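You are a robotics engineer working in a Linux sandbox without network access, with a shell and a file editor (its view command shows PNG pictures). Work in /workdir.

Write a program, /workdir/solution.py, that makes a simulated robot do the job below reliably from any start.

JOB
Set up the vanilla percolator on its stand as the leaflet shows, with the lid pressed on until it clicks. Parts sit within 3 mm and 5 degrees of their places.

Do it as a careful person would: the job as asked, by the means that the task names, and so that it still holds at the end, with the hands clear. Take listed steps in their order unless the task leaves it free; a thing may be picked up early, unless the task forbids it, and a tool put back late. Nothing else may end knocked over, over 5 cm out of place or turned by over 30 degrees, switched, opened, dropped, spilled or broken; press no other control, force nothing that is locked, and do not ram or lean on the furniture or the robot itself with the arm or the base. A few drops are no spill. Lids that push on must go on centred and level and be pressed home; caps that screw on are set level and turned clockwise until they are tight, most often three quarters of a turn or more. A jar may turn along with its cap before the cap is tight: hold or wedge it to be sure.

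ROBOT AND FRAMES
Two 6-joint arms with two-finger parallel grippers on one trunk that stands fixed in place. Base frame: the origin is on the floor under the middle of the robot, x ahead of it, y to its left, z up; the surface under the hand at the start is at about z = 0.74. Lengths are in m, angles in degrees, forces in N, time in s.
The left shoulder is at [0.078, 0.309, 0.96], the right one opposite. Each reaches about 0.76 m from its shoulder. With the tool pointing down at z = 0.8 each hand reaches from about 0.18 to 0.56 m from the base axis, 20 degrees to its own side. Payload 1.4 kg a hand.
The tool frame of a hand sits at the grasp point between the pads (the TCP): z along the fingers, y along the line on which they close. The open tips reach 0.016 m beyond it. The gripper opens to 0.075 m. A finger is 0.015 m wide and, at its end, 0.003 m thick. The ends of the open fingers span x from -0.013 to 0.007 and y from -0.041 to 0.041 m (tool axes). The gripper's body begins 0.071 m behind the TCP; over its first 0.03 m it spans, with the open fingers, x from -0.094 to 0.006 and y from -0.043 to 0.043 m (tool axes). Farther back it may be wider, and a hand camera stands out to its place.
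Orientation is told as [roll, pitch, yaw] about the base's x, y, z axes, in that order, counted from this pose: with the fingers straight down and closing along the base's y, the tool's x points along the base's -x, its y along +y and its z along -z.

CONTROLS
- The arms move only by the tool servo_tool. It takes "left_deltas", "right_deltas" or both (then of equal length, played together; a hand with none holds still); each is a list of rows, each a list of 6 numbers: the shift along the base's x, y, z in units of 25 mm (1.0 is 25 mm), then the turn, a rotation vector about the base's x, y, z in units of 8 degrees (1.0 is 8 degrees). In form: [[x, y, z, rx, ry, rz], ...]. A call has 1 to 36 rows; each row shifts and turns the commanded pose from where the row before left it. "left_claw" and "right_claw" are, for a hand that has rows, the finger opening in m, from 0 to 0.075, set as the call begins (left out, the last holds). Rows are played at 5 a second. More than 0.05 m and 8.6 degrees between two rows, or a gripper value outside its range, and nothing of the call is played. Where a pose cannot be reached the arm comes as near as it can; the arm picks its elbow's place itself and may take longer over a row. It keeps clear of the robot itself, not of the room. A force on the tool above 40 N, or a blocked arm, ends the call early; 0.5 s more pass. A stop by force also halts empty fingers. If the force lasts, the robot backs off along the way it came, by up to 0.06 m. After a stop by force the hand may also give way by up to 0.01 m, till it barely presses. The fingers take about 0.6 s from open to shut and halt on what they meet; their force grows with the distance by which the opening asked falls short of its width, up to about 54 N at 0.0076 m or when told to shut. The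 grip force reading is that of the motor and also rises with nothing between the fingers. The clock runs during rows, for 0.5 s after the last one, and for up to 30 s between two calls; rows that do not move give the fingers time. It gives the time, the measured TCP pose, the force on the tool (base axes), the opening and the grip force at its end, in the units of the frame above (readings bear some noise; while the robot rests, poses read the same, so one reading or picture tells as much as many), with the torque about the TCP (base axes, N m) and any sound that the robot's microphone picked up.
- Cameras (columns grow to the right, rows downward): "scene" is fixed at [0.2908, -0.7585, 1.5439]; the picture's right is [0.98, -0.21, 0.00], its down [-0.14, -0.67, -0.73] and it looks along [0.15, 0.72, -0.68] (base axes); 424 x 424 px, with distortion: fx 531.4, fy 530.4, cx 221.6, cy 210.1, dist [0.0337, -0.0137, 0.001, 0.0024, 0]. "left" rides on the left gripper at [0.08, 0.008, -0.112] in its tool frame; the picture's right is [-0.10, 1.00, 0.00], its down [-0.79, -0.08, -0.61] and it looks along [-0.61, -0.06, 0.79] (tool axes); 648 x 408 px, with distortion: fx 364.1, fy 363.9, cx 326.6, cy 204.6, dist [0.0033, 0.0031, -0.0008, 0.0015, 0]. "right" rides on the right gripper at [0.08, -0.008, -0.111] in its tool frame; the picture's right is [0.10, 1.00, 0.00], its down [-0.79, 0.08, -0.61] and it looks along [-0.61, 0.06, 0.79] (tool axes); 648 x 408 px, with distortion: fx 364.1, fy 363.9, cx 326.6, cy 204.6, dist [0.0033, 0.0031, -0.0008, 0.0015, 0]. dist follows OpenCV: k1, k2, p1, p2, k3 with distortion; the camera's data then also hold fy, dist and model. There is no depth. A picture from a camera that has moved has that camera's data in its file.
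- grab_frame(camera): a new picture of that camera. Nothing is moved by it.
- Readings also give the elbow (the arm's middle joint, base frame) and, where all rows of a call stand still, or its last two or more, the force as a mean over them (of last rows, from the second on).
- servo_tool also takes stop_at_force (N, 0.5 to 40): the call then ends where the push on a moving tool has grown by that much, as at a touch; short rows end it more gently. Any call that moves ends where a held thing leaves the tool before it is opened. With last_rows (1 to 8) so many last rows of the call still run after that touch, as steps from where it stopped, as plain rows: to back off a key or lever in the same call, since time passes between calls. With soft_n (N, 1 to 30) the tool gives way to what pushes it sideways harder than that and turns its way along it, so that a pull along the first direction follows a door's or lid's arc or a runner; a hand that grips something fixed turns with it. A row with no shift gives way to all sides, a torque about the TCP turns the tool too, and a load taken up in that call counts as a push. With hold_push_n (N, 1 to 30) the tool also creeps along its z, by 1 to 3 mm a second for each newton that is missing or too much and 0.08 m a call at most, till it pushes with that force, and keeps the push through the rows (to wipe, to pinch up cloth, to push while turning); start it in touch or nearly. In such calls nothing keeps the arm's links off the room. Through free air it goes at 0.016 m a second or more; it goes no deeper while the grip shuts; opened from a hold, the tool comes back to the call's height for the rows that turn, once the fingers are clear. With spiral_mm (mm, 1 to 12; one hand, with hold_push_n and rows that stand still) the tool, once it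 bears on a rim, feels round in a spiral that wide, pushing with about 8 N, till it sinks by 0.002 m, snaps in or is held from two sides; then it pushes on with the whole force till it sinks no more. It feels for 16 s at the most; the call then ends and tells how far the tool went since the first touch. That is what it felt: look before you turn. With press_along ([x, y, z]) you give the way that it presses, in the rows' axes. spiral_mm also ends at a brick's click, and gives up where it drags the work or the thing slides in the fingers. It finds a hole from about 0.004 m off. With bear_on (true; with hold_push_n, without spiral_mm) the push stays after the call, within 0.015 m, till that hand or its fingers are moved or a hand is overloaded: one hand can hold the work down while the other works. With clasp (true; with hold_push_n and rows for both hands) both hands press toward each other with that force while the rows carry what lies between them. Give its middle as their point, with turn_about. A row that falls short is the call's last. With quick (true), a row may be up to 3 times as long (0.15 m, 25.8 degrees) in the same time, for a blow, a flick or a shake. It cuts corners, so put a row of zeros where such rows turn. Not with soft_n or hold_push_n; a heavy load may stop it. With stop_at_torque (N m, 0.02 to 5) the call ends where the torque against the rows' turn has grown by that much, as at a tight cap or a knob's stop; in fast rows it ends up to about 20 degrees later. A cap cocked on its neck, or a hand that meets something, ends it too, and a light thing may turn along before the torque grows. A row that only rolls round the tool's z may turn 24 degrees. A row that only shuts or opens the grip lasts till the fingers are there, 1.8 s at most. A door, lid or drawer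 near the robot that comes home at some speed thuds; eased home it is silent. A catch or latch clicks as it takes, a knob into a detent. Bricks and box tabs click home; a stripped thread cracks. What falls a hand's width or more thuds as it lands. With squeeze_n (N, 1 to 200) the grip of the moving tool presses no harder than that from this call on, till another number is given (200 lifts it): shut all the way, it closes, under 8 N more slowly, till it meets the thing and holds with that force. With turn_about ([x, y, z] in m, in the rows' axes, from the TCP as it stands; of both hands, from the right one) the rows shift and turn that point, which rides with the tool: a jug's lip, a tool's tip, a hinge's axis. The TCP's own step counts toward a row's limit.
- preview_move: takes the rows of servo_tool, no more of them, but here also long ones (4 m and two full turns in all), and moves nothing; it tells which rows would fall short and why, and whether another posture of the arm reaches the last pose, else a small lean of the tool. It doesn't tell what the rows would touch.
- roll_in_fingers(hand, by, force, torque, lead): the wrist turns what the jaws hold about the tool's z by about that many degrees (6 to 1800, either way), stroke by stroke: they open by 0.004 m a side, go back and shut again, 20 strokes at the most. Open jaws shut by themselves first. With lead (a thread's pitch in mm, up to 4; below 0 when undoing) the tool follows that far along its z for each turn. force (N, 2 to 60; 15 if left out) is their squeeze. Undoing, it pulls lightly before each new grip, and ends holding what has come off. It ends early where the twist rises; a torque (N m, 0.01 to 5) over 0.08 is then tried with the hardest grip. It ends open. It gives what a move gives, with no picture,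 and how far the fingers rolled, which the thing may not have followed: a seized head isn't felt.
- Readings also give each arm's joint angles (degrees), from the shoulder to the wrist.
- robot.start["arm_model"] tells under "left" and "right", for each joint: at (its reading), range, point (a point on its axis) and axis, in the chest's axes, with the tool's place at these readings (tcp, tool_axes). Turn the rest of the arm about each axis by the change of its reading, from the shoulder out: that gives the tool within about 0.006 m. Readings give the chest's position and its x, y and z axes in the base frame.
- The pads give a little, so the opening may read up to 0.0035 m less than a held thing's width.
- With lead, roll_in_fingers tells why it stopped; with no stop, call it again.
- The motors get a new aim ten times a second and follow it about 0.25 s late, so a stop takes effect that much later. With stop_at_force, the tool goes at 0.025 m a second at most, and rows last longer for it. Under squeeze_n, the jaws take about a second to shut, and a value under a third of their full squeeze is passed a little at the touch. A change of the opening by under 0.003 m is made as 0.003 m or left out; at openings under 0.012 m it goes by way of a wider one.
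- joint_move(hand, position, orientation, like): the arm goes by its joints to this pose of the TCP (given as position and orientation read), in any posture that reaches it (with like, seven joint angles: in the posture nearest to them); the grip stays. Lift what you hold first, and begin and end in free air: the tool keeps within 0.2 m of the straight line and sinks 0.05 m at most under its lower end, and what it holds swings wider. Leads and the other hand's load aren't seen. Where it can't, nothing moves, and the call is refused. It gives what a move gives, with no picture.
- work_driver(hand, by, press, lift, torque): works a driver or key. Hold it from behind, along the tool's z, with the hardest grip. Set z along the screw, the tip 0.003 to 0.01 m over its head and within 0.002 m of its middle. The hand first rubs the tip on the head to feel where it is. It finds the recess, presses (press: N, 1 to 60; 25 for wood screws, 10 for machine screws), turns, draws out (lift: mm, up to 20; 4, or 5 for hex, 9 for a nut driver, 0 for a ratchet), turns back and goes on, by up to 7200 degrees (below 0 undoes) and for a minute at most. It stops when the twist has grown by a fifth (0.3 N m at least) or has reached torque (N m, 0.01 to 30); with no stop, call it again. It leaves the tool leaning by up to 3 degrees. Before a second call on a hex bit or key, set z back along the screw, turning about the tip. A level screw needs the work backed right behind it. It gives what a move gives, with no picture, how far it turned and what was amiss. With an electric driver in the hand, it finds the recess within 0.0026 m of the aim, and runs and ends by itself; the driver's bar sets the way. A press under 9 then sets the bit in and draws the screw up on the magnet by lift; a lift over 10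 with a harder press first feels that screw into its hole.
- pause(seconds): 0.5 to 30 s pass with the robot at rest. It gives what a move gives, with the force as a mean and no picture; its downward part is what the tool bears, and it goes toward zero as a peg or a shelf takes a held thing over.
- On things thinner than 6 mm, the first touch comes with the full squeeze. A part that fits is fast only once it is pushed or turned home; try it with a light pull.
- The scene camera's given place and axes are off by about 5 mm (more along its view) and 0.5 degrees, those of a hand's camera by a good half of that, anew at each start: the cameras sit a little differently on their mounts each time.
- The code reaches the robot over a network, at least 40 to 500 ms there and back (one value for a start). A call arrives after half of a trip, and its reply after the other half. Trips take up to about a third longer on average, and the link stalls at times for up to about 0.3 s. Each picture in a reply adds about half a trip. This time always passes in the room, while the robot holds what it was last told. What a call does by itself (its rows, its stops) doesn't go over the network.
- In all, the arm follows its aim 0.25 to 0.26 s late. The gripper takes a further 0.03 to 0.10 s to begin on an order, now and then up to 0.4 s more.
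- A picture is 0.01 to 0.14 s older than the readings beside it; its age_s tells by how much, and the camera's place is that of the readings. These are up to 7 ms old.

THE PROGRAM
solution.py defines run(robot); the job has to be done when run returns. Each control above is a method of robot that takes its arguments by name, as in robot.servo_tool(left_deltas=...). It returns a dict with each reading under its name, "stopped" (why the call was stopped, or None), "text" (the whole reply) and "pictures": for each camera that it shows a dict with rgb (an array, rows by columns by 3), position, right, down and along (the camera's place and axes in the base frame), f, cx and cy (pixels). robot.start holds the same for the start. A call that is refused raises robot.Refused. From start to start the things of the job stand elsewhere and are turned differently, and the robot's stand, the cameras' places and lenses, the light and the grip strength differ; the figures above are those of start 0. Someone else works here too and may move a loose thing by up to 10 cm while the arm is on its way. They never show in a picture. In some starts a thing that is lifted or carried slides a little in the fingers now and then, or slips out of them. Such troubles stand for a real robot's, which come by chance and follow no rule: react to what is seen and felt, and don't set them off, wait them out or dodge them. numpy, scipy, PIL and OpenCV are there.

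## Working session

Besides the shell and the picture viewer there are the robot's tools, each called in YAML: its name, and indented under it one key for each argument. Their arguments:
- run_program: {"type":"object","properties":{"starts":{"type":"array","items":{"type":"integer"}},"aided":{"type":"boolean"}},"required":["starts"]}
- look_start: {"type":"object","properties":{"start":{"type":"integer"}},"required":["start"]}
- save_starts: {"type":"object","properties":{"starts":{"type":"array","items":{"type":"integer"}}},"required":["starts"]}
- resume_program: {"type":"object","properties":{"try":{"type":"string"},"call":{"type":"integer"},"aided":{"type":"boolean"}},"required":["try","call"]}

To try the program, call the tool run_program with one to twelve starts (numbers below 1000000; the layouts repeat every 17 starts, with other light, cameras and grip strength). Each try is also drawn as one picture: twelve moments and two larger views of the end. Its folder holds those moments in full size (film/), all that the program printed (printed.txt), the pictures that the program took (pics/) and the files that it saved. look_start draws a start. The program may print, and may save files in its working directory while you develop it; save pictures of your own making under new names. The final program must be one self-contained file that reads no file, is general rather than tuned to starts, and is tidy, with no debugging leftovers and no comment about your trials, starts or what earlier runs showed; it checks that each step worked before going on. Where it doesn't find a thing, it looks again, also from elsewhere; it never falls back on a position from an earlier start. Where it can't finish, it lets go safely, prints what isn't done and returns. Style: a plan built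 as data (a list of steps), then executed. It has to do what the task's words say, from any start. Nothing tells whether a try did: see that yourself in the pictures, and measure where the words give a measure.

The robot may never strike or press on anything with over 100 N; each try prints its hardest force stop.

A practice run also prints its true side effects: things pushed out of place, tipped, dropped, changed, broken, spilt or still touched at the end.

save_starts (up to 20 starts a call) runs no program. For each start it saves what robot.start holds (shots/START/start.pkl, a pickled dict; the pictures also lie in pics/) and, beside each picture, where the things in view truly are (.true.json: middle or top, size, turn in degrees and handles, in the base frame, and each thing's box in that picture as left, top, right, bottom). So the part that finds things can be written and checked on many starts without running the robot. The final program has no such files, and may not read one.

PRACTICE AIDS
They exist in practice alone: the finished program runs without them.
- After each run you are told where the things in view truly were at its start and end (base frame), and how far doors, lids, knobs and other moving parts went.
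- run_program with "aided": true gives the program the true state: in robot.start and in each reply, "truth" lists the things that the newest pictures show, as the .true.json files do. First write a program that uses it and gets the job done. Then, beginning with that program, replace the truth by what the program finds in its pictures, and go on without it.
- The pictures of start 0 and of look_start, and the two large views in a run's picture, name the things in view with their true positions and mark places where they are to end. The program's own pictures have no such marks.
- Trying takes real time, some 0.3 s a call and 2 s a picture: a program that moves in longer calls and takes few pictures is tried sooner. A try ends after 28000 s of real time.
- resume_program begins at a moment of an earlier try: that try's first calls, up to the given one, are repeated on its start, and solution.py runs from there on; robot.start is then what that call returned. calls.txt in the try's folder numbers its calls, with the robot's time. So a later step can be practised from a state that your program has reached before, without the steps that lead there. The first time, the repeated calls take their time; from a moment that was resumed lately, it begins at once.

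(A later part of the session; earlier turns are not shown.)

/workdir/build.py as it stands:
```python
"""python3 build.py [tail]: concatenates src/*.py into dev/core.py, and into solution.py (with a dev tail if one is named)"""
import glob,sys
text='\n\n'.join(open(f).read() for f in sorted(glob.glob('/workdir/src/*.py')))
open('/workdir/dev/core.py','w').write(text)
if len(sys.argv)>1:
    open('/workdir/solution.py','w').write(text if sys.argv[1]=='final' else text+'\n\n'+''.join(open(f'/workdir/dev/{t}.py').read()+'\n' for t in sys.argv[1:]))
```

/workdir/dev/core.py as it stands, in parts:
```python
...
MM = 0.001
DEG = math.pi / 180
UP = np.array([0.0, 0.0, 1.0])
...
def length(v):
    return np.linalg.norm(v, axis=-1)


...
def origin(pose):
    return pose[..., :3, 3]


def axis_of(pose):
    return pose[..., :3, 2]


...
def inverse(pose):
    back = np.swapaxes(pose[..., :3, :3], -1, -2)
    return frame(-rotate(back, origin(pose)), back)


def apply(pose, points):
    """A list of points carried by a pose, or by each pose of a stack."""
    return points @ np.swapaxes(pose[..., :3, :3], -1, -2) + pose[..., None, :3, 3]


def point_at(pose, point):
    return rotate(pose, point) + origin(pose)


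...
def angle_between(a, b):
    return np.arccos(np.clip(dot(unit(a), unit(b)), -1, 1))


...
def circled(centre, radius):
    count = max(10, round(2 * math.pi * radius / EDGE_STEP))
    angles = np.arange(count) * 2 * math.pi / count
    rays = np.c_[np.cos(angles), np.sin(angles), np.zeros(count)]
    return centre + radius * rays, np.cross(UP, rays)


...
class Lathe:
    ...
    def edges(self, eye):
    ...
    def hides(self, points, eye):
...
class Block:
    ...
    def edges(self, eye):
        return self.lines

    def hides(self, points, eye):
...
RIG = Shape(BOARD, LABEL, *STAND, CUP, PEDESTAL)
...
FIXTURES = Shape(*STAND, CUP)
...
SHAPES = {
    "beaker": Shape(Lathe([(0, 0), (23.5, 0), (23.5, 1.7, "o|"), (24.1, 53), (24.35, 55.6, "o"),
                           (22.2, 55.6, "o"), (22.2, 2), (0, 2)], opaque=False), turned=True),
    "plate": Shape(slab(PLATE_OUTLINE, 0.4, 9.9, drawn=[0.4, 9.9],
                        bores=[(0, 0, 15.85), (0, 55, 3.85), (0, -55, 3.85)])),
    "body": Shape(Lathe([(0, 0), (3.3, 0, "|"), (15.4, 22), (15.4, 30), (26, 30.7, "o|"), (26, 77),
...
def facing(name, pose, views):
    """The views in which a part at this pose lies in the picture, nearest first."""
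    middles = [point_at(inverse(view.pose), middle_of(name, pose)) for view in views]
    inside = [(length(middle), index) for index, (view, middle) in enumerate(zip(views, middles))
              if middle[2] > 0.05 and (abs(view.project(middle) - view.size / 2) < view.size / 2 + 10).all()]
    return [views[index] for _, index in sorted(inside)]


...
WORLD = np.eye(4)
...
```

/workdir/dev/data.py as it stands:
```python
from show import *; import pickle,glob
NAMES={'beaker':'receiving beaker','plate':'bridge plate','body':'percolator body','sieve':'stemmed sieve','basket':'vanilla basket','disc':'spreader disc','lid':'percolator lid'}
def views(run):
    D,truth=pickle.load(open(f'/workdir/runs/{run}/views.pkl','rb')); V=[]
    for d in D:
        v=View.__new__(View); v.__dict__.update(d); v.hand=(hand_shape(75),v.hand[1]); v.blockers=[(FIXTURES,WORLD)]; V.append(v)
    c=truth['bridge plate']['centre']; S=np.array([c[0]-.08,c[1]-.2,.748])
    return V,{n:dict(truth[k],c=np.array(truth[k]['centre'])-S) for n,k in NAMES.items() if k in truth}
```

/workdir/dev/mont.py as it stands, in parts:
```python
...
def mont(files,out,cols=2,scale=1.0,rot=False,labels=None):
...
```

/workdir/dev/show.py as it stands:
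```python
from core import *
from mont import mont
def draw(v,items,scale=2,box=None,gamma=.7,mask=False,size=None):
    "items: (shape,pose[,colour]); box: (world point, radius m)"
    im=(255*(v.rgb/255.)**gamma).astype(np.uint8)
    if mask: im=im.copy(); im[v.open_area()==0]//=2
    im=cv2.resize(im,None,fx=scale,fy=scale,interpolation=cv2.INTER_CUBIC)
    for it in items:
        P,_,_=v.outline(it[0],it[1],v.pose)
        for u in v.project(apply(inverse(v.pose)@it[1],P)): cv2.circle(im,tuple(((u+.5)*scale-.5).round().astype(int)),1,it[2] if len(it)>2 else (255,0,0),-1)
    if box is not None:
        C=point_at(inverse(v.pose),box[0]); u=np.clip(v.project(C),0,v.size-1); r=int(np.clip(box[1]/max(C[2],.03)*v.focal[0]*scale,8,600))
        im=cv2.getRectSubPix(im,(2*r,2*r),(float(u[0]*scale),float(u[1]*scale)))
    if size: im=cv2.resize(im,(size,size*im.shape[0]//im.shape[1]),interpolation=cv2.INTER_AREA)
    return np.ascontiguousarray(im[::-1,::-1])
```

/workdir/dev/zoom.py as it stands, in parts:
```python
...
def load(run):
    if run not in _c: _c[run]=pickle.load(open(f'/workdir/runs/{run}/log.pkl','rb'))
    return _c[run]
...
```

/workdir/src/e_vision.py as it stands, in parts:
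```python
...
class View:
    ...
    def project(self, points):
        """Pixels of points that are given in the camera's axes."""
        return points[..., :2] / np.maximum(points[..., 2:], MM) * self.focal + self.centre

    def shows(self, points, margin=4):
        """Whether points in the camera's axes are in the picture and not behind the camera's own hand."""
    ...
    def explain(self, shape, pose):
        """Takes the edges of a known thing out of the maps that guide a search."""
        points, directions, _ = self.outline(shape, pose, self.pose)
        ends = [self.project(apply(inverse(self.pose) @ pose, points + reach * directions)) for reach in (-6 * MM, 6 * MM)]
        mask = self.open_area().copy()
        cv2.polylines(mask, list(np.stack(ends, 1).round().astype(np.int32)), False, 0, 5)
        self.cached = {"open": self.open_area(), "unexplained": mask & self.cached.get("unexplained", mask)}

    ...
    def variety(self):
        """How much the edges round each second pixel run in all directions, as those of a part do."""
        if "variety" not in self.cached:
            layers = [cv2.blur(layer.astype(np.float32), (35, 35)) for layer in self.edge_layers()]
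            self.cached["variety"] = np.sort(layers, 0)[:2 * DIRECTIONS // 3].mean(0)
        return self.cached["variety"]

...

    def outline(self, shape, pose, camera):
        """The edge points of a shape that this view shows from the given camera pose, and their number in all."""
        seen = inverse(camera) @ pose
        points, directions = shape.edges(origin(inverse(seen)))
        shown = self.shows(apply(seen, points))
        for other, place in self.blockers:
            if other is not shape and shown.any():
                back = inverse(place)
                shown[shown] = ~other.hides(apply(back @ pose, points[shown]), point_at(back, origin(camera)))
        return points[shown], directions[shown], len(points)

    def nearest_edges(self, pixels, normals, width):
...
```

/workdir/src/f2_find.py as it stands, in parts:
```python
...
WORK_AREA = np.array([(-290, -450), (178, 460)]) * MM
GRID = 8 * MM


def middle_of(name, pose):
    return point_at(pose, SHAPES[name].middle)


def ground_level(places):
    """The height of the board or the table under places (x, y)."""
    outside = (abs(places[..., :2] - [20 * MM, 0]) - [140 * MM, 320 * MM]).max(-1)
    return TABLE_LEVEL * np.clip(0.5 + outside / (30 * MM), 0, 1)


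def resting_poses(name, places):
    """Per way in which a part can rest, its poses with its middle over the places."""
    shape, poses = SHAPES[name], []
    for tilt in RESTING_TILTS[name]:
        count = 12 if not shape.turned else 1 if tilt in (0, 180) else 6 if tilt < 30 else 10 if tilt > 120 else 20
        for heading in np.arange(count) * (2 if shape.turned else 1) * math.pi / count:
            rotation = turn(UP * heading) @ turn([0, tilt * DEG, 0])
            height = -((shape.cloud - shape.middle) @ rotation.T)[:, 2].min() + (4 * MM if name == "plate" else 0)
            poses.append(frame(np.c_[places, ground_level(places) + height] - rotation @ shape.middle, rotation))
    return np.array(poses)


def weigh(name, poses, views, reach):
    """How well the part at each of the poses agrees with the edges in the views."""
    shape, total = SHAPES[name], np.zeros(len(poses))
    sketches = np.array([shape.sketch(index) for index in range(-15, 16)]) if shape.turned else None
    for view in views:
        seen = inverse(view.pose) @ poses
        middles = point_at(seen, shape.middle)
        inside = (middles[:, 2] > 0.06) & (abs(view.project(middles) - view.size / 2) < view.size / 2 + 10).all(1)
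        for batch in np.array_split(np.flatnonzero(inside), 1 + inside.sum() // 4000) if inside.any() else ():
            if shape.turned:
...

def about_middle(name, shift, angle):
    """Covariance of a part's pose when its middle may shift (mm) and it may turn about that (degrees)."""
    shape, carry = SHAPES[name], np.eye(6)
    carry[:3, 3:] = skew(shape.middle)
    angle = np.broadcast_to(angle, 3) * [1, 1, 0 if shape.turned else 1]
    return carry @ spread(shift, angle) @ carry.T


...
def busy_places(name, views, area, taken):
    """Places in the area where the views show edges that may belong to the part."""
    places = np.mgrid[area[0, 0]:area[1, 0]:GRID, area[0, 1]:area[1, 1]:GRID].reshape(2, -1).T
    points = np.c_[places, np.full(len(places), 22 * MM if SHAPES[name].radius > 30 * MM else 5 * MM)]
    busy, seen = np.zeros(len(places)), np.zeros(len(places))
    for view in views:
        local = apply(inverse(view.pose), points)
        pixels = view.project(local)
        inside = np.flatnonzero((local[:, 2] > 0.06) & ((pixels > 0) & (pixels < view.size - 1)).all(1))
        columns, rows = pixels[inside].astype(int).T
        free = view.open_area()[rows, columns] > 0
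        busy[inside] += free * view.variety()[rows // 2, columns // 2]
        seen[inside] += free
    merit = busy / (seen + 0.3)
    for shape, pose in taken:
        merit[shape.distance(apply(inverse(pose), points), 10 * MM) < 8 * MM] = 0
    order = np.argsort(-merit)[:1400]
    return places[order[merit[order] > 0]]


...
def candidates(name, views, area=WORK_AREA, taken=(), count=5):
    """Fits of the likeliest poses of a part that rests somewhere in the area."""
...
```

View /workdir/pics/m.png

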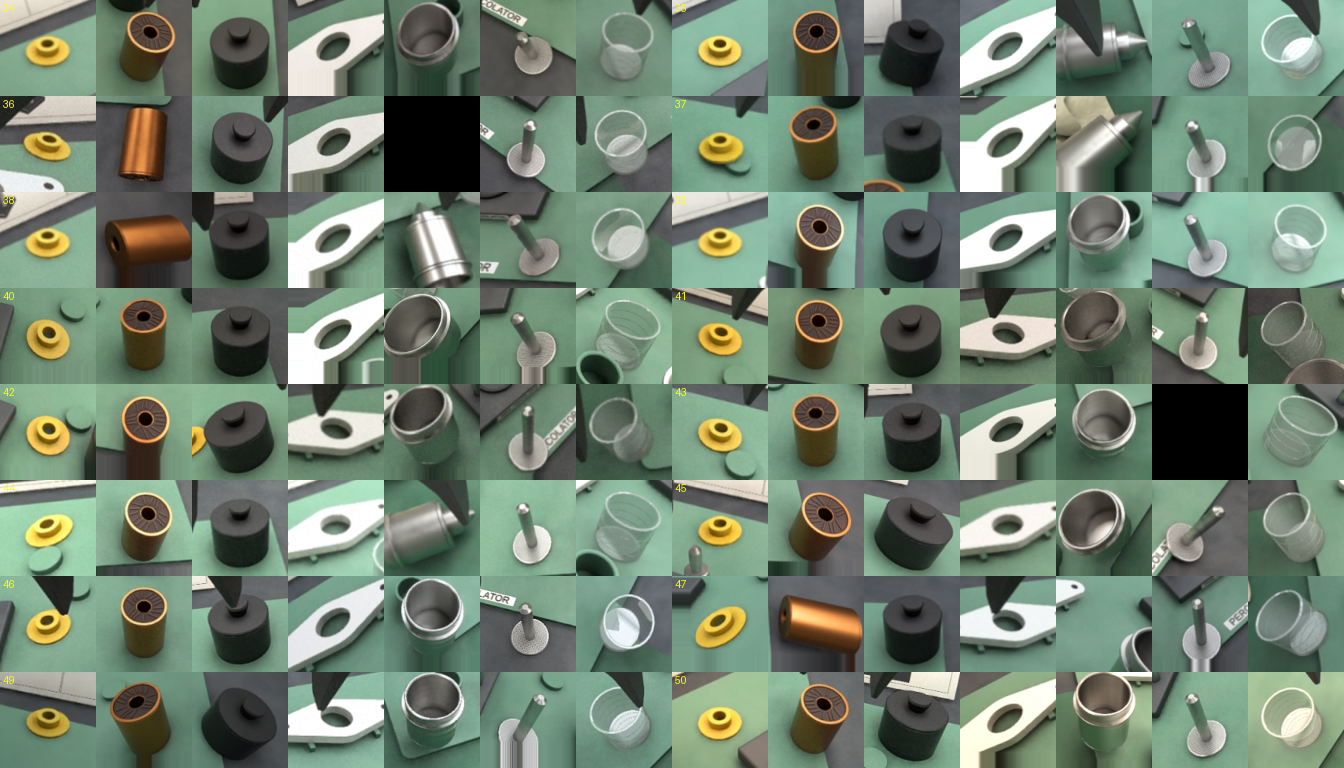

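```bash
cd /workdir && python3 - <<'E'
import re
p='src/f2_find.py'; s=open(p).read()
s=s.replace('''GRID = 8 * MM

''','''GRID = 8 * MM


def warmth(rgb):
    red, blue = rgb[..., 0], rgb[..., 2]
    return np.clip(((red - blue) / (red + blue + 30) - 0.24) / 0.12, 0, 1)


def coolness(rgb):
    return 1 - warmth(rgb)


def darkness(rgb):
    return np.clip((125 - rgb.max(-1)) / 30, 0, 1)


def whiteness(rgb):
    return np.clip((rgb.min(-1) - 120) / 40, 0, 1)


def steeliness(rgb):
    return coolness(rgb) * np.clip((rgb.max(-1) - 45) / 40, 0, 1)


# The colours that rings (radius, height) on the parts have.
PAINT = {"basket": [(warmth, [(22, 10), (22, 32), (22, 54), (11, 0), (17, 0)]), (coolness, [(11, 64), (16, 64)])],
         "disc": [(warmth, [(17, 3.3), (12, 7), (9.5, 12.1), (15, 0)])],
         "lid": [(darkness, [(29.4, 12), (29.4, 32), (20, 43.4), (5, 57.3), (14, 40)])],
         "plate": [(whiteness, [(21, 10)])],
         "body": [(steeliness, [(26, 45), (26, 65), (26, 85), (23.2, 80), (12, 33)])],
         "sieve": [(steeliness, [(15, 3.9), (15, 0)])],
         "beaker": [(steeliness, [(24.3, 50), (12, 2)])]}

''',1)
s=s.replace('''def about_middle(''','''def colour_match(name, pose, views):
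    """The share of a part's visible surface that has the right colour."""
    matches = [[0.5]]
    for test, rings in PAINT[name]:
        points = np.vstack([circled(UP * height * MM, radius * MM)[0] for radius, height in rings])
        for view in views:
            shown = points[~SHAPES[name].hides(points, point_at(inverse(pose), origin(view.pose)))]
            shown = shown[view.in_sight(SHAPES[name], pose, view.pose, shown)]
            columns, rows = view.project(apply(inverse(view.pose) @ pose, shown)).round().astype(int).T
            matches.append(test(view.rgb[rows, columns].astype(float)))
    return np.concatenate(matches).mean()


def about_middle(''',1)
s=s.replace('''        busy[inside] += free * view.variety()[rows // 2, columns // 2]
''','''        hints = view.variety()[rows // 2, columns // 2]
        if PAINT[name][0][0] is warmth:
            hints = hints * cv2.blur(warmth(view.rgb[::2, ::2].astype(np.float32)), (9, 9))[rows // 2, columns // 2]
        busy[inside] += free * hints
''',1)
s=s.replace('''    order = np.argsort(-merit)[:1400]
    return places[order[merit[order] > 0]]''','''    order = np.argsort(-merit)[:1400]
    return places[order[merit[order] > 0.15 * merit.max()]]''',1)
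open(p,'w').write(s)
p='src/e_vision.py'; s=open(p).read()
s=s.replace('''    def outline(self, shape, pose, camera):
        """The edge points of a shape that this view shows from the given camera pose, and their number in all."""
        seen = inverse(camera) @ pose
        points, directions = shape.edges(origin(inverse(seen)))
        shown = self.shows(apply(seen, points))
        for other, place in self.blockers:
            if other is not shape and shown.any():
                back = inverse(place)
                shown[shown] = ~other.hides(apply(back @ pose, points[shown]), point_at(back, origin(camera)))
        return points[shown], directions[shown], len(points)
''','''    def in_sight(self, shape, pose, camera, points):
        """Which points of a shape are in the picture and not behind something else."""
        shown = self.shows(apply(inverse(camera) @ pose, points))
        for solid, place in self.blockers:
            if solid is not shape and shown.any():
                back = inverse(place)
                shown[shown] = ~solid.hides(apply(back @ pose, points[shown]), point_at(back, origin(camera)))
        return shown

    def outline(self, shape, pose, camera):
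        """The edge points of a shape that this view shows from the given camera pose, and their number in all."""
        points, directions = shape.edges(point_at(inverse(pose), origin(camera)))
        shown = self.in_sight(shape, pose, camera, points)
        return points[shown], directions[shown], len(points)
''',1)
open(p,'w').write(s)
E
python3 build.py && cd dev && cat > t7.py <<'E'
from data import *; import sys,time,os
runs=[os.path.basename(p) for a in sys.argv[1:] for p in glob.glob(f'/workdir/runs/01[01]_start{a}')]
out={}
for run in runs:
    V,T=views(run); [v.explain(RIG,WORLD) for v in V]; taken=[(FIXTURES,WORLD)]
    for n in ('plate','basket','disc','lid','sieve','body','beaker'):
        t=time.time(); F=candidates(n,V,taken=taken); o=[]
        C=[colour_match(n,f.pose,f.views) for f in F]; order=np.argsort([-f.quality*c for f,c in zip(F,C)])
        for k in order[:3]:
            f=F[k]; e=length(middle_of(n,f.pose)-T[n]['c'])*1e3; o.append('%s%3.0f t%3.0f q%.2f c%.2f m%3.0f'%('*' if e<4 else ' ',e,angle_between(axis_of(f.pose),UP)/DEG,f.quality,C[k],f.matched.sum()))
        print(run[-2:],'%-6s t%2d %.0fs'%(n,T[n]['tilt'],time.time()-t),' |'.join(o))
        f=F[order[0]]; out[run,n]=f.pose
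        if f.quality*C[order[0]]>.5:
            taken.append((SHAPES[n],f.pose))
            for v in V: v.explain(SHAPES[n],f.pose); v.blockers=v.blockers+[(SHAPES[n],f.pose)]
    pickle.dump({n:p for (r,n),p in out.items() if r==run},open(f'/workdir/runs/{run}/found.pkl','wb'))
E
export OMP_NUM_THREADS=1 OPENBLAS_NUM_THREADS=1; (python3 t7.py 34 35 36 37 38 39 40 41 > /tmp/a.txt & python3 t7.py 42 43 44 45 46 47 49 50 > /tmp/b.txt; wait); cat /tmp/a.txt /tmp/b.txt | sort -k2,2 -s | cut -c1-80
```

```text
34 basket t 0 2s *  1 t  1 q0.88 c0.75 m441 |*  1 t179 q0.86 c0.32 m333 | 375 t1
35 basket t 0 2s *  1 t  1 q0.90 c0.67 m438 | 318 t 30 q0.39 c0.59 m185 | 335 t 
36 basket t90 2s *  4 t 89 q0.70 c0.72 m207 |*  4 t 90 q0.67 c0.62 m158 |  16 t 
37 basket t 0 2s *  1 t  1 q0.86 c0.70 m304 | 138 t 30 q0.35 c0.59 m148 |*  1 t1
38 basket t89 2s *  2 t 91 q0.78 c0.72 m226 |*  1 t 90 q0.68 c0.47 m263 | 442 t 
39 basket t 0 2s *  1 t  0 q0.88 c0.63 m487 | 382 t 97 q0.34 c0.52 m139 |*  1 t1
40 basket t 0 2s *  1 t  1 q0.90 c0.77 m339 |*  1 t179 q0.87 c0.26 m248 |  22 t 
41 basket t 0 2s *  1 t  0 q0.92 c0.70 m483 |*  1 t180 q0.89 c0.28 m357 | 232 t 
42 basket t 0 2s *  1 t  0 q0.87 c0.68 m468 |*  1 t180 q0.85 c0.20 m339 |  21 t 
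43 basket t 0 2s *  1 t  1 q0.91 c0.75 m330 | 159 t 24 q0.42 c0.59 m196 |*  1 t1
44 basket t 0 2s *  1 t  0 q0.88 c0.67 m485 |  11 t103 q0.41 c0.51 m181 | 242 t 
45 basket t 0 2s *  1 t  0 q0.89 c0.67 m366 |  14 t  8 q0.44 c0.63 m177 |*  1 t1
46 basket t 0 2s *  1 t  0 q0.90 c0.71 m376 |*  1 t180 q0.88 c0.28 m278 |  19 t 
47 basket t90 2s *  1 t 91 q0.72 c0.57 m209 |*  1 t 89 q0.67 c0.59 m262 | 253 t1
49 basket t 0 2s *  1 t  0 q0.88 c0.70 m364 |*  1 t179 q0.85 c0.24 m264 | 183 t1
50 basket t 0 1s *  1 t  1 q0.91 c0.70 m449 |*  1 t179 q0.89 c0.35 m342 | 405 t 
34 beaker t 0 1s *  1 t  0 q0.68 c1.00 m269 |*  2 t180 q0.56 c1.00 m225 | 207 t 
35 beaker t 0 2s *  0 t  0 q0.73 c1.00 m265 |*  2 t179 q0.62 c1.00 m229 | 138 t1
36 beaker t 0 2s *  0 t  0 q0.76 c1.00 m365 |*  2 t179 q0.61 c0.99 m291 | 220 t 
37 beaker t16 2s *  1 t 16 q0.77 c1.00 m433 |*  1 t165 q0.57 c1.00 m328 | 180 t1
38 beaker t 0 2s *  0 t  0 q0.72 c0.99 m405 |*  3 t179 q0.56 c1.00 m318 | 152 t1
39 beaker t 0 2s *  0 t  0 q0.73 c1.00 m326 |*  2 t179 q0.58 c1.00 m267 | 258 t 
40 beaker t 0 2s *  0 t  0 q0.81 c1.00 m452 |*  3 t180 q0.68 c1.00 m345 |   5 t 
41 beaker t21 2s *  1 t 20 q0.77 c0.99 m352 | 510 t 88 q0.64 c0.96 m207 | 358 t1
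42 beaker t17 2s *  1 t 17 q0.64 c1.00 m237 |*  3 t166 q0.50 c0.99 m202 | 610 t 
43 beaker t 0 2s *  0 t  1 q0.75 c1.00 m271 |*  3 t180 q0.62 c1.00 m237 | 272 t 
44 beaker t 0 1s *  0 t  0 q0.75 c1.00 m472 |*  4 t178 q0.61 c1.00 m388 |   4 t 
45 beaker t16 2s *  0 t 16 q0.72 c1.00 m375 |*  2 t165 q0.53 c1.00 m289 | 523 t 
46 beaker t16 2s *  1 t 15 q0.78 c1.00 m445 |*  2 t165 q0.57 c1.00 m325 |*  2 t 
47 beaker t17 2s *  1 t 17 q0.75 c1.00 m343 |*  4 t164 q0.51 c0.99 m225 |  80 t 
49 beaker t 0 2s *  1 t  0 q0.76 c1.00 m277 |*  3 t179 q0.68 c1.00 m253 | 125 t1
50 beaker t 0 2s *  0 t  0 q0.74 c1.00 m293 | 394 t 33 q0.75 c0.93 m277 |*  3 t1
34 body   t 0 2s *  1 t  0 q0.69 c0.73 m403 | 210 t 92 q0.37 c0.92 m162 | 124 t1
35 body   t86 2s *  3 t 88 q0.57 c0.90 m139 | 208 t175 q0.36 c0.99 m119 | 139 t1
36 body   t 0 2s *  1 t  0 q0.72 c0.84 m287 | 119 t175 q0.38 c0.97 m174 |  13 t1
37 body   t86 2s *  1 t 86 q0.62 c0.82 m285 | 249 t172 q0.31 c0.99 m152 |  72 t 
38 body   t86 2s *  1 t 87 q0.66 c0.78 m205 | 101 t175 q0.37 c1.00 m191 | 254 t1
39 body   t 0 2s *  0 t  0 q0.68 c0.97 m333 | 114 t176 q0.36 c1.00 m155 | 181 t1
40 body   t 0 2s *  0 t  0 q0.72 c0.78 m461 |  95 t178 q0.35 c0.96 m194 |  85 t 
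41 body   t 0 2s *  1 t  0 q0.71 c0.76 m422 | 522 t 89 q0.45 c0.98 m154 |  92 t 
42 body   t 0 2s *  1 t  0 q0.69 c0.84 m328 | 299 t 93 q0.40 c0.84 m172 | 313 t 
43 body   t 0 2s *  1 t  1 q0.70 c0.85 m128 | 205 t179 q0.40 c1.00 m145 | 210 t1
44 body   t86 2s  225 t176 q0.38 c1.00 m232 | 203 t 98 q0.32 c1.00 m198 | 213 t 
45 body   t 0 2s *  0 t  0 q0.70 c0.78 m415 | 201 t163 q0.39 c1.00 m202 | 191 t 
46 body   t 0 2s *  1 t  1 q0.72 c0.83 m406 |   9 t172 q0.36 c0.93 m151 | 119 t1
47 body   t53 2s   79 t  0 q0.70 c0.76 m376 | 190 t173 q0.37 c0.98 m168 | 266 t 
49 body   t 0 2s *  0 t  0 q0.76 c0.82 m417 | 132 t175 q0.36 c1.00 m129 | 193 t 
50 body   t 0 2s *  1 t  0 q0.73 c0.88 m520 | 125 t 93 q0.40 c0.94 m157 |  17 t1
34 disc   t 0 2s    8 t176 q0.64 c0.99 m175 |  25 t142 q0.49 c0.00 m122 |  32 t1
35 disc   t 0 2s *  0 t  0 q0.86 c0.90 m315 |   9 t179 q0.77 c0.95 m189 |*  4 t1
36 disc   t 0 2s   27 t140 q0.50 c0.05 m136 |  19 t142 q0.52 c0.03 m165 |  23 t1
37 disc   t16 2s *  1 t 15 q0.73 c0.99 m247 |  10 t165 q0.59 c0.99 m154 |  14 t1
38 disc   t 0 2s    9 t179 q0.77 c0.99 m189 |  48 t 37 q0.69 c0.00 m184 |  41 t 
39 disc   t 0 2s   40 t 37 q0.71 c0.00 m224 |  26 t144 q0.63 c0.00 m203 |  40 t 
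40 disc   t 0 2s *  1 t  0 q0.83 c1.00 m339 |   9 t180 q0.80 c0.99 m215 |   6 t1
41 disc   t 0 2s *  0 t  0 q0.88 c1.00 m330 |   9 t179 q0.78 c0.99 m210 |  40 t1
42 disc   t 0 2s *  0 t  1 q0.81 c1.00 m327 |   9 t179 q0.74 c0.99 m206 |  14 t1
43 disc   t 0 2s *  1 t  0 q0.88 c0.96 m339 |   8 t176 q0.62 c0.99 m179 |  15 t1
44 disc   t 0 2s    9 t179 q0.77 c0.91 m203 |*  1 t  1 q0.85 c0.77 m319 |   8 t1
45 disc   t 0 2s *  1 t  0 q0.86 c0.95 m304 |   9 t179 q0.78 c0.99 m197 |  35 t1
46 disc   t 0 2s *  0 t  0 q0.82 c0.94 m319 |   9 t180 q0.78 c0.94 m199 |  17 t1
47 disc   t 0 0s *  0 t  0 q0.80 c1.00 m284 |   9 t180 q0.78 c0.99 m195 |   5 t1
49 disc   t 0 2s    9 t180 q0.78 c0.99 m234 |  19 t137 q0.47 c0.02 m186 |  35 t 
50 disc   t 0 2s *  0 t  1 q0.87 c1.00 m285 |   9 t179 q0.78 c0.99 m176 |  17 t1
34 lid    t 0 2s *  1 t  0 q0.83 c0.99 m367 |  13 t177 q0.65 c0.99 m327 |   7 t 
35 lid    t14 2s *  1 t 13 q0.83 c0.99 m273 |  13 t167 q0.68 c0.97 m284 |  10 t1
36 lid    t 0 1s *  1 t  0 q0.82 c0.99 m357 |  13 t179 q0.65 c0.99 m324 | 691 t 
37 lid    t 0 2s *  1 t  1 q0.81 c0.99 m270 |  11 t178 q0.62 c0.99 m248 |   5 t 
38 lid    t 0 2s *  1 t  1 q0.83 c0.99 m341 |  14 t177 q0.62 c0.99 m298 |   4 t 
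39 lid    t 0 1s *  1 t  1 q0.83 c0.89 m343 |  12 t177 q0.64 c0.93 m322 |  13 t 
40 lid    t 0 2s *  1 t  0 q0.85 c1.00 m308 |  13 t180 q0.66 c0.99 m283 |  12 t1
41 lid    t 0 2s *  1 t  0 q0.84 c0.99 m402 |  14 t180 q0.63 c0.98 m345 |  10 t1
42 lid    t 0 2s *  1 t  0 q0.82 c0.96 m384 |  13 t178 q0.60 c0.96 m327 |   9 t 
43 lid    t 0 2s *  1 t  1 q0.87 c0.99 m347 |  14 t176 q0.67 c0.98 m315 |  12 t 
44 lid    t 0 2s *  1 t  1 q0.86 c0.93 m310 |  13 t179 q0.68 c0.93 m284 |  12 t 
45 lid    t 0 2s *  1 t  1 q0.85 c0.99 m406 |  13 t179 q0.66 c0.96 m369 |   4 t 
46 lid    t 0 2s *  1 t  1 q0.88 c0.98 m329 |  13 t179 q0.67 c0.96 m302 |*  3 t 
47 lid    t 0 2s *  1 t  0 q0.85 c0.99 m295 |  14 t179 q0.65 c0.98 m277 |  10 t 
49 lid    t11 2s *  0 t 11 q0.82 c1.00 m276 |  14 t171 q0.66 c1.00 m294 | 617 t1
50 lid    t 0 2s *  1 t  1 q0.86 c0.98 m437 |  13 t179 q0.65 c0.98 m394 |   9 t1
34 plate  t 0 2s *  1 t  0 q0.93 c1.00 m601 | 256 t 36 q0.50 c0.99 m297 | 272 t 
35 plate  t 0 2s  324 t 37 q0.76 c0.94 m362 | 308 t 37 q0.75 c0.93 m353 | 225 t 
36 plate  t 0 2s *  1 t  0 q0.96 c1.00 m664 | 258 t 28 q0.50 c0.96 m343 | 280 t 
37 plate  t 0 2s *  1 t  0 q0.93 c1.00 m542 | 127 t 34 q0.50 c0.99 m214 | 103 t 
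38 plate  t 0 2s *  1 t  0 q0.93 c1.00 m567 | 285 t 28 q0.42 c0.90 m261 | 149 t 
39 plate  t 0 2s *  0 t  1 q0.93 c1.00 m679 | 205 t 31 q0.40 c0.99 m248 | 250 t 
40 plate  t 0 2s *  1 t  0 q0.96 c1.00 m558 | 182 t 28 q0.55 c0.87 m257 | 224 t 
41 plate  t 0 2s *  1 t  0 q0.97 c1.00 m629 | 311 t 34 q0.70 c0.89 m382 | 293 t 
42 plate  t 0 2s *  1 t  0 q0.93 c1.00 m632 | 324 t 35 q0.68 c0.89 m355 | 261 t 
43 plate  t 0 2s *  0 t  0 q0.95 c1.00 m544 | 184 t 27 q0.44 c0.97 m272 | 165 t 
44 plate  t 0 2s *  1 t  0 q0.92 c1.00 m528 | 118 t 32 q0.72 c0.99 m370 | 284 t 
45 plate  t 0 2s *  1 t  0 q0.94 c1.00 m553 | 284 t 26 q0.45 c0.91 m269 | 240 t 
46 plate  t 0 2s *  1 t  0 q0.96 c1.00 m523 | 302 t 33 q0.83 c0.99 m510 | 124 t 
47 plate  t 0 2s *  1 t  0 q0.95 c1.00 m648 | 260 t 35 q0.68 c0.90 m443 | 230 t 
49 plate  t 0 2s *  0 t  0 q0.96 c1.00 m607 | 335 t 28 q0.44 c0.92 m273 | 291 t 
50 plate  t 0 2s *  1 t  1 q0.92 c1.00 m560 | 138 t 31 q0.44 c0.78 m213 | 287 t 
34 sieve  t11 2s *  0 t 11 q0.73 c0.99 m311 | 336 t103 q0.46 c0.95 m156 | 332 t 
35 sieve  t 0 2s *  0 t  0 q0.84 c0.99 m363 | 276 t104 q0.38 c0.97 m 89 | 181 t1
36 sieve  t 0 2s *  0 t  0 q0.82 c0.99 m359 | 306 t100 q0.40 c0.96 m158 |  90 t1
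37 sieve  t 0 2s *  0 t  0 q0.79 c0.99 m352 | 411 t101 q0.40 c0.94 m129 |  13 t 
38 sieve  t 0 2s *  0 t  0 q0.80 c0.99 m366 |  17 t 24 q0.36 c0.99 m157 | 344 t 
39 sieve  t 0 2s *  0 t  0 q0.79 c0.99 m384 | 310 t 95 q0.37 c0.96 m156 | 305 t 
40 sieve  t 0 2s *  0 t  0 q0.83 c0.99 m377 | 289 t 88 q0.42 c0.97 m182 | 295 t1
41 sieve  t 0 2s *  0 t  0 q0.80 c0.99 m388 | 300 t105 q0.49 c0.90 m157 | 287 t 
42 sieve  t 0 2s *  0 t  0 q0.74 c0.99 m290 | 300 t100 q0.41 c0.94 m155 | 372 t 
43 sieve  t20 2s *  0 t 20 q0.76 c0.99 m244 |  47 t119 q0.44 c0.91 m140 |  56 t 
44 sieve  t 0 2s *  0 t  0 q0.86 c0.99 m372 | 295 t 98 q0.56 c0.88 m192 | 281 t 
45 sieve  t21 2s    6 t 17 q0.52 c0.99 m161 |  52 t 97 q0.41 c0.99 m125 |  58 t1
46 sieve  t 0 2s *  0 t  0 q0.81 c0.99 m281 |  14 t 20 q0.59 c0.99 m209 | 342 t 
47 sieve  t 0 2s *  0 t  0 q0.79 c0.99 m374 | 332 t102 q0.53 c0.69 m130 | 329 t1
49 sieve  t 0 2s *  0 t  0 q0.86 c0.99 m385 | 313 t 87 q0.43 c0.93 m128 | 303 t1
50 sieve  t 0 2s *  0 t  0 q0.88 c0.99 m423 | 134 t116 q0.39 c0.99 m155 | 309 t 
```

```bash
cd /workdir/dev && export OMP_NUM_THREADS=1 OPENBLAS_NUM_THREADS=1 && cat > t9.py <<'E'
from data import *; import sys,os
np.set_printoptions(precision=2,suppress=True,linewidth=200)
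runs=sorted(os.path.basename(os.path.dirname(p)) for p in glob.glob('/workdir/runs/01[01]*/views.pkl'))
tiles=[]
for run in runs:
    V,T=views(run); F=pickle.load(open(f'/workdir/runs/{run}/found.pkl','rb')); pose=F['basket']; sh=SHAPES['basket']; o=[]
    for nm,rings in(('top',[(11,64),(16,64)]),('bot',[(11,0),(17,0)]),('wall',[(22,10),(22,32),(22,54)])):
        P=np.vstack([circled(UP*h*MM,r*MM)[0] for r,h in rings]); vals=[]
        for v in facing('basket',pose,V):
            S=P[~sh.hides(P,point_at(inverse(pose),origin(v.pose)))]; S=S[v.in_sight(sh,pose,v.pose,S)]
            if len(S)<15: continue
            u=v.project(apply(inverse(v.pose)@pose,S)).round().astype(int); c=np.median(v.rgb[u[:,1],u[:,0]].astype(float),0)
            vals.append('%.2f/%.2f'%((c[0]-c[2])/(c[0]+c[2]),(c[1]-c[2])/(c[1]+c[2])))
        o.append(nm+' '+' '.join(vals[:3]))
    print(run[-2:],' | '.join(o))
    if T['basket']['tilt']>60:
        for v in facing('basket',pose,V)[:5]: tiles.append(draw(v,[],2,(middle_of('basket',pose),.05),.8,size=200))
for run in('010_start37','010_start38','010_start35'):
    V,T=views(run); pose=pickle.load(open(f'/workdir/runs/{run}/found.pkl','rb'))['body']
    for v in facing('body',pose,V)[:2]: tiles.append(draw(v,[(SHAPES['body'],pose)],4,(middle_of('body',pose),.06),.8,size=200))
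mont(tiles,'../pics/m.png',7)
E
python3 t9.py
```

```text
34 top 0.17/0.07 0.16/0.06 0.20/0.08 | bot  | wall 0.40/0.33 0.41/0.32 0.48/0.41
35 top 0.10/0.02 0.11/0.02 0.11/0.02 | bot  | wall 0.21/0.23 0.37/0.32 0.39/0.35
36 top 0.38/0.15 0.34/0.12 | bot  | wall 0.51/0.28 0.49/0.24 0.57/0.34
37 top 0.12/0.05 0.12/0.04 0.14/0.06 | bot  | wall 0.35/0.34 0.42/0.37 0.39/0.36
38 top  | bot 0.53/0.38 0.37/0.20 0.60/0.48 | wall 0.46/0.24 0.49/0.32 0.33/0.20
39 top 0.09/0.01 0.10/0.02 0.08/0.01 | bot  | wall 0.14/0.14 0.27/0.24 0.29/0.24
40 top 0.18/0.07 0.15/0.05 0.19/0.07 | bot  | wall 0.43/0.38 0.51/0.44 0.40/0.35
41 top 0.17/0.06 0.18/0.07 0.16/0.05 | bot  | wall 0.30/0.26 0.37/0.33 0.39/0.34
42 top 0.16/0.05 0.17/0.05 0.16/0.05 | bot  | wall 0.16/0.16 0.36/0.24 0.33/0.21
43 top 0.15/0.04 0.14/0.04 0.15/0.06 | bot  | wall 0.36/0.33 0.46/0.40 0.41/0.34
44 top 0.13/0.04 0.14/0.04 0.13/0.05 | bot  | wall 0.28/0.24 0.29/0.25 0.35/0.29
45 top 0.13/0.04 0.14/0.03 0.21/0.09 | bot  | wall 0.31/0.23 0.33/0.19 0.46/0.39
46 top 0.12/0.04 0.12/0.04 0.11/0.03 | bot  | wall 0.33/0.30 0.36/0.31 0.43/0.38
47 top  | bot 0.33/0.23 0.32/0.19 0.58/0.49 | wall 0.42/0.20 0.40/0.24 0.31/0.15
49 top 0.13/0.04 0.12/0.04 0.12/0.04 | bot  | wall 0.39/0.35 0.41/0.38 0.36/0.31
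50 top 0.13/0.05 0.13/0.06 0.28/0.10 | bot  | wall 0.39/0.34 0.36/0.28 0.45/0.39
```

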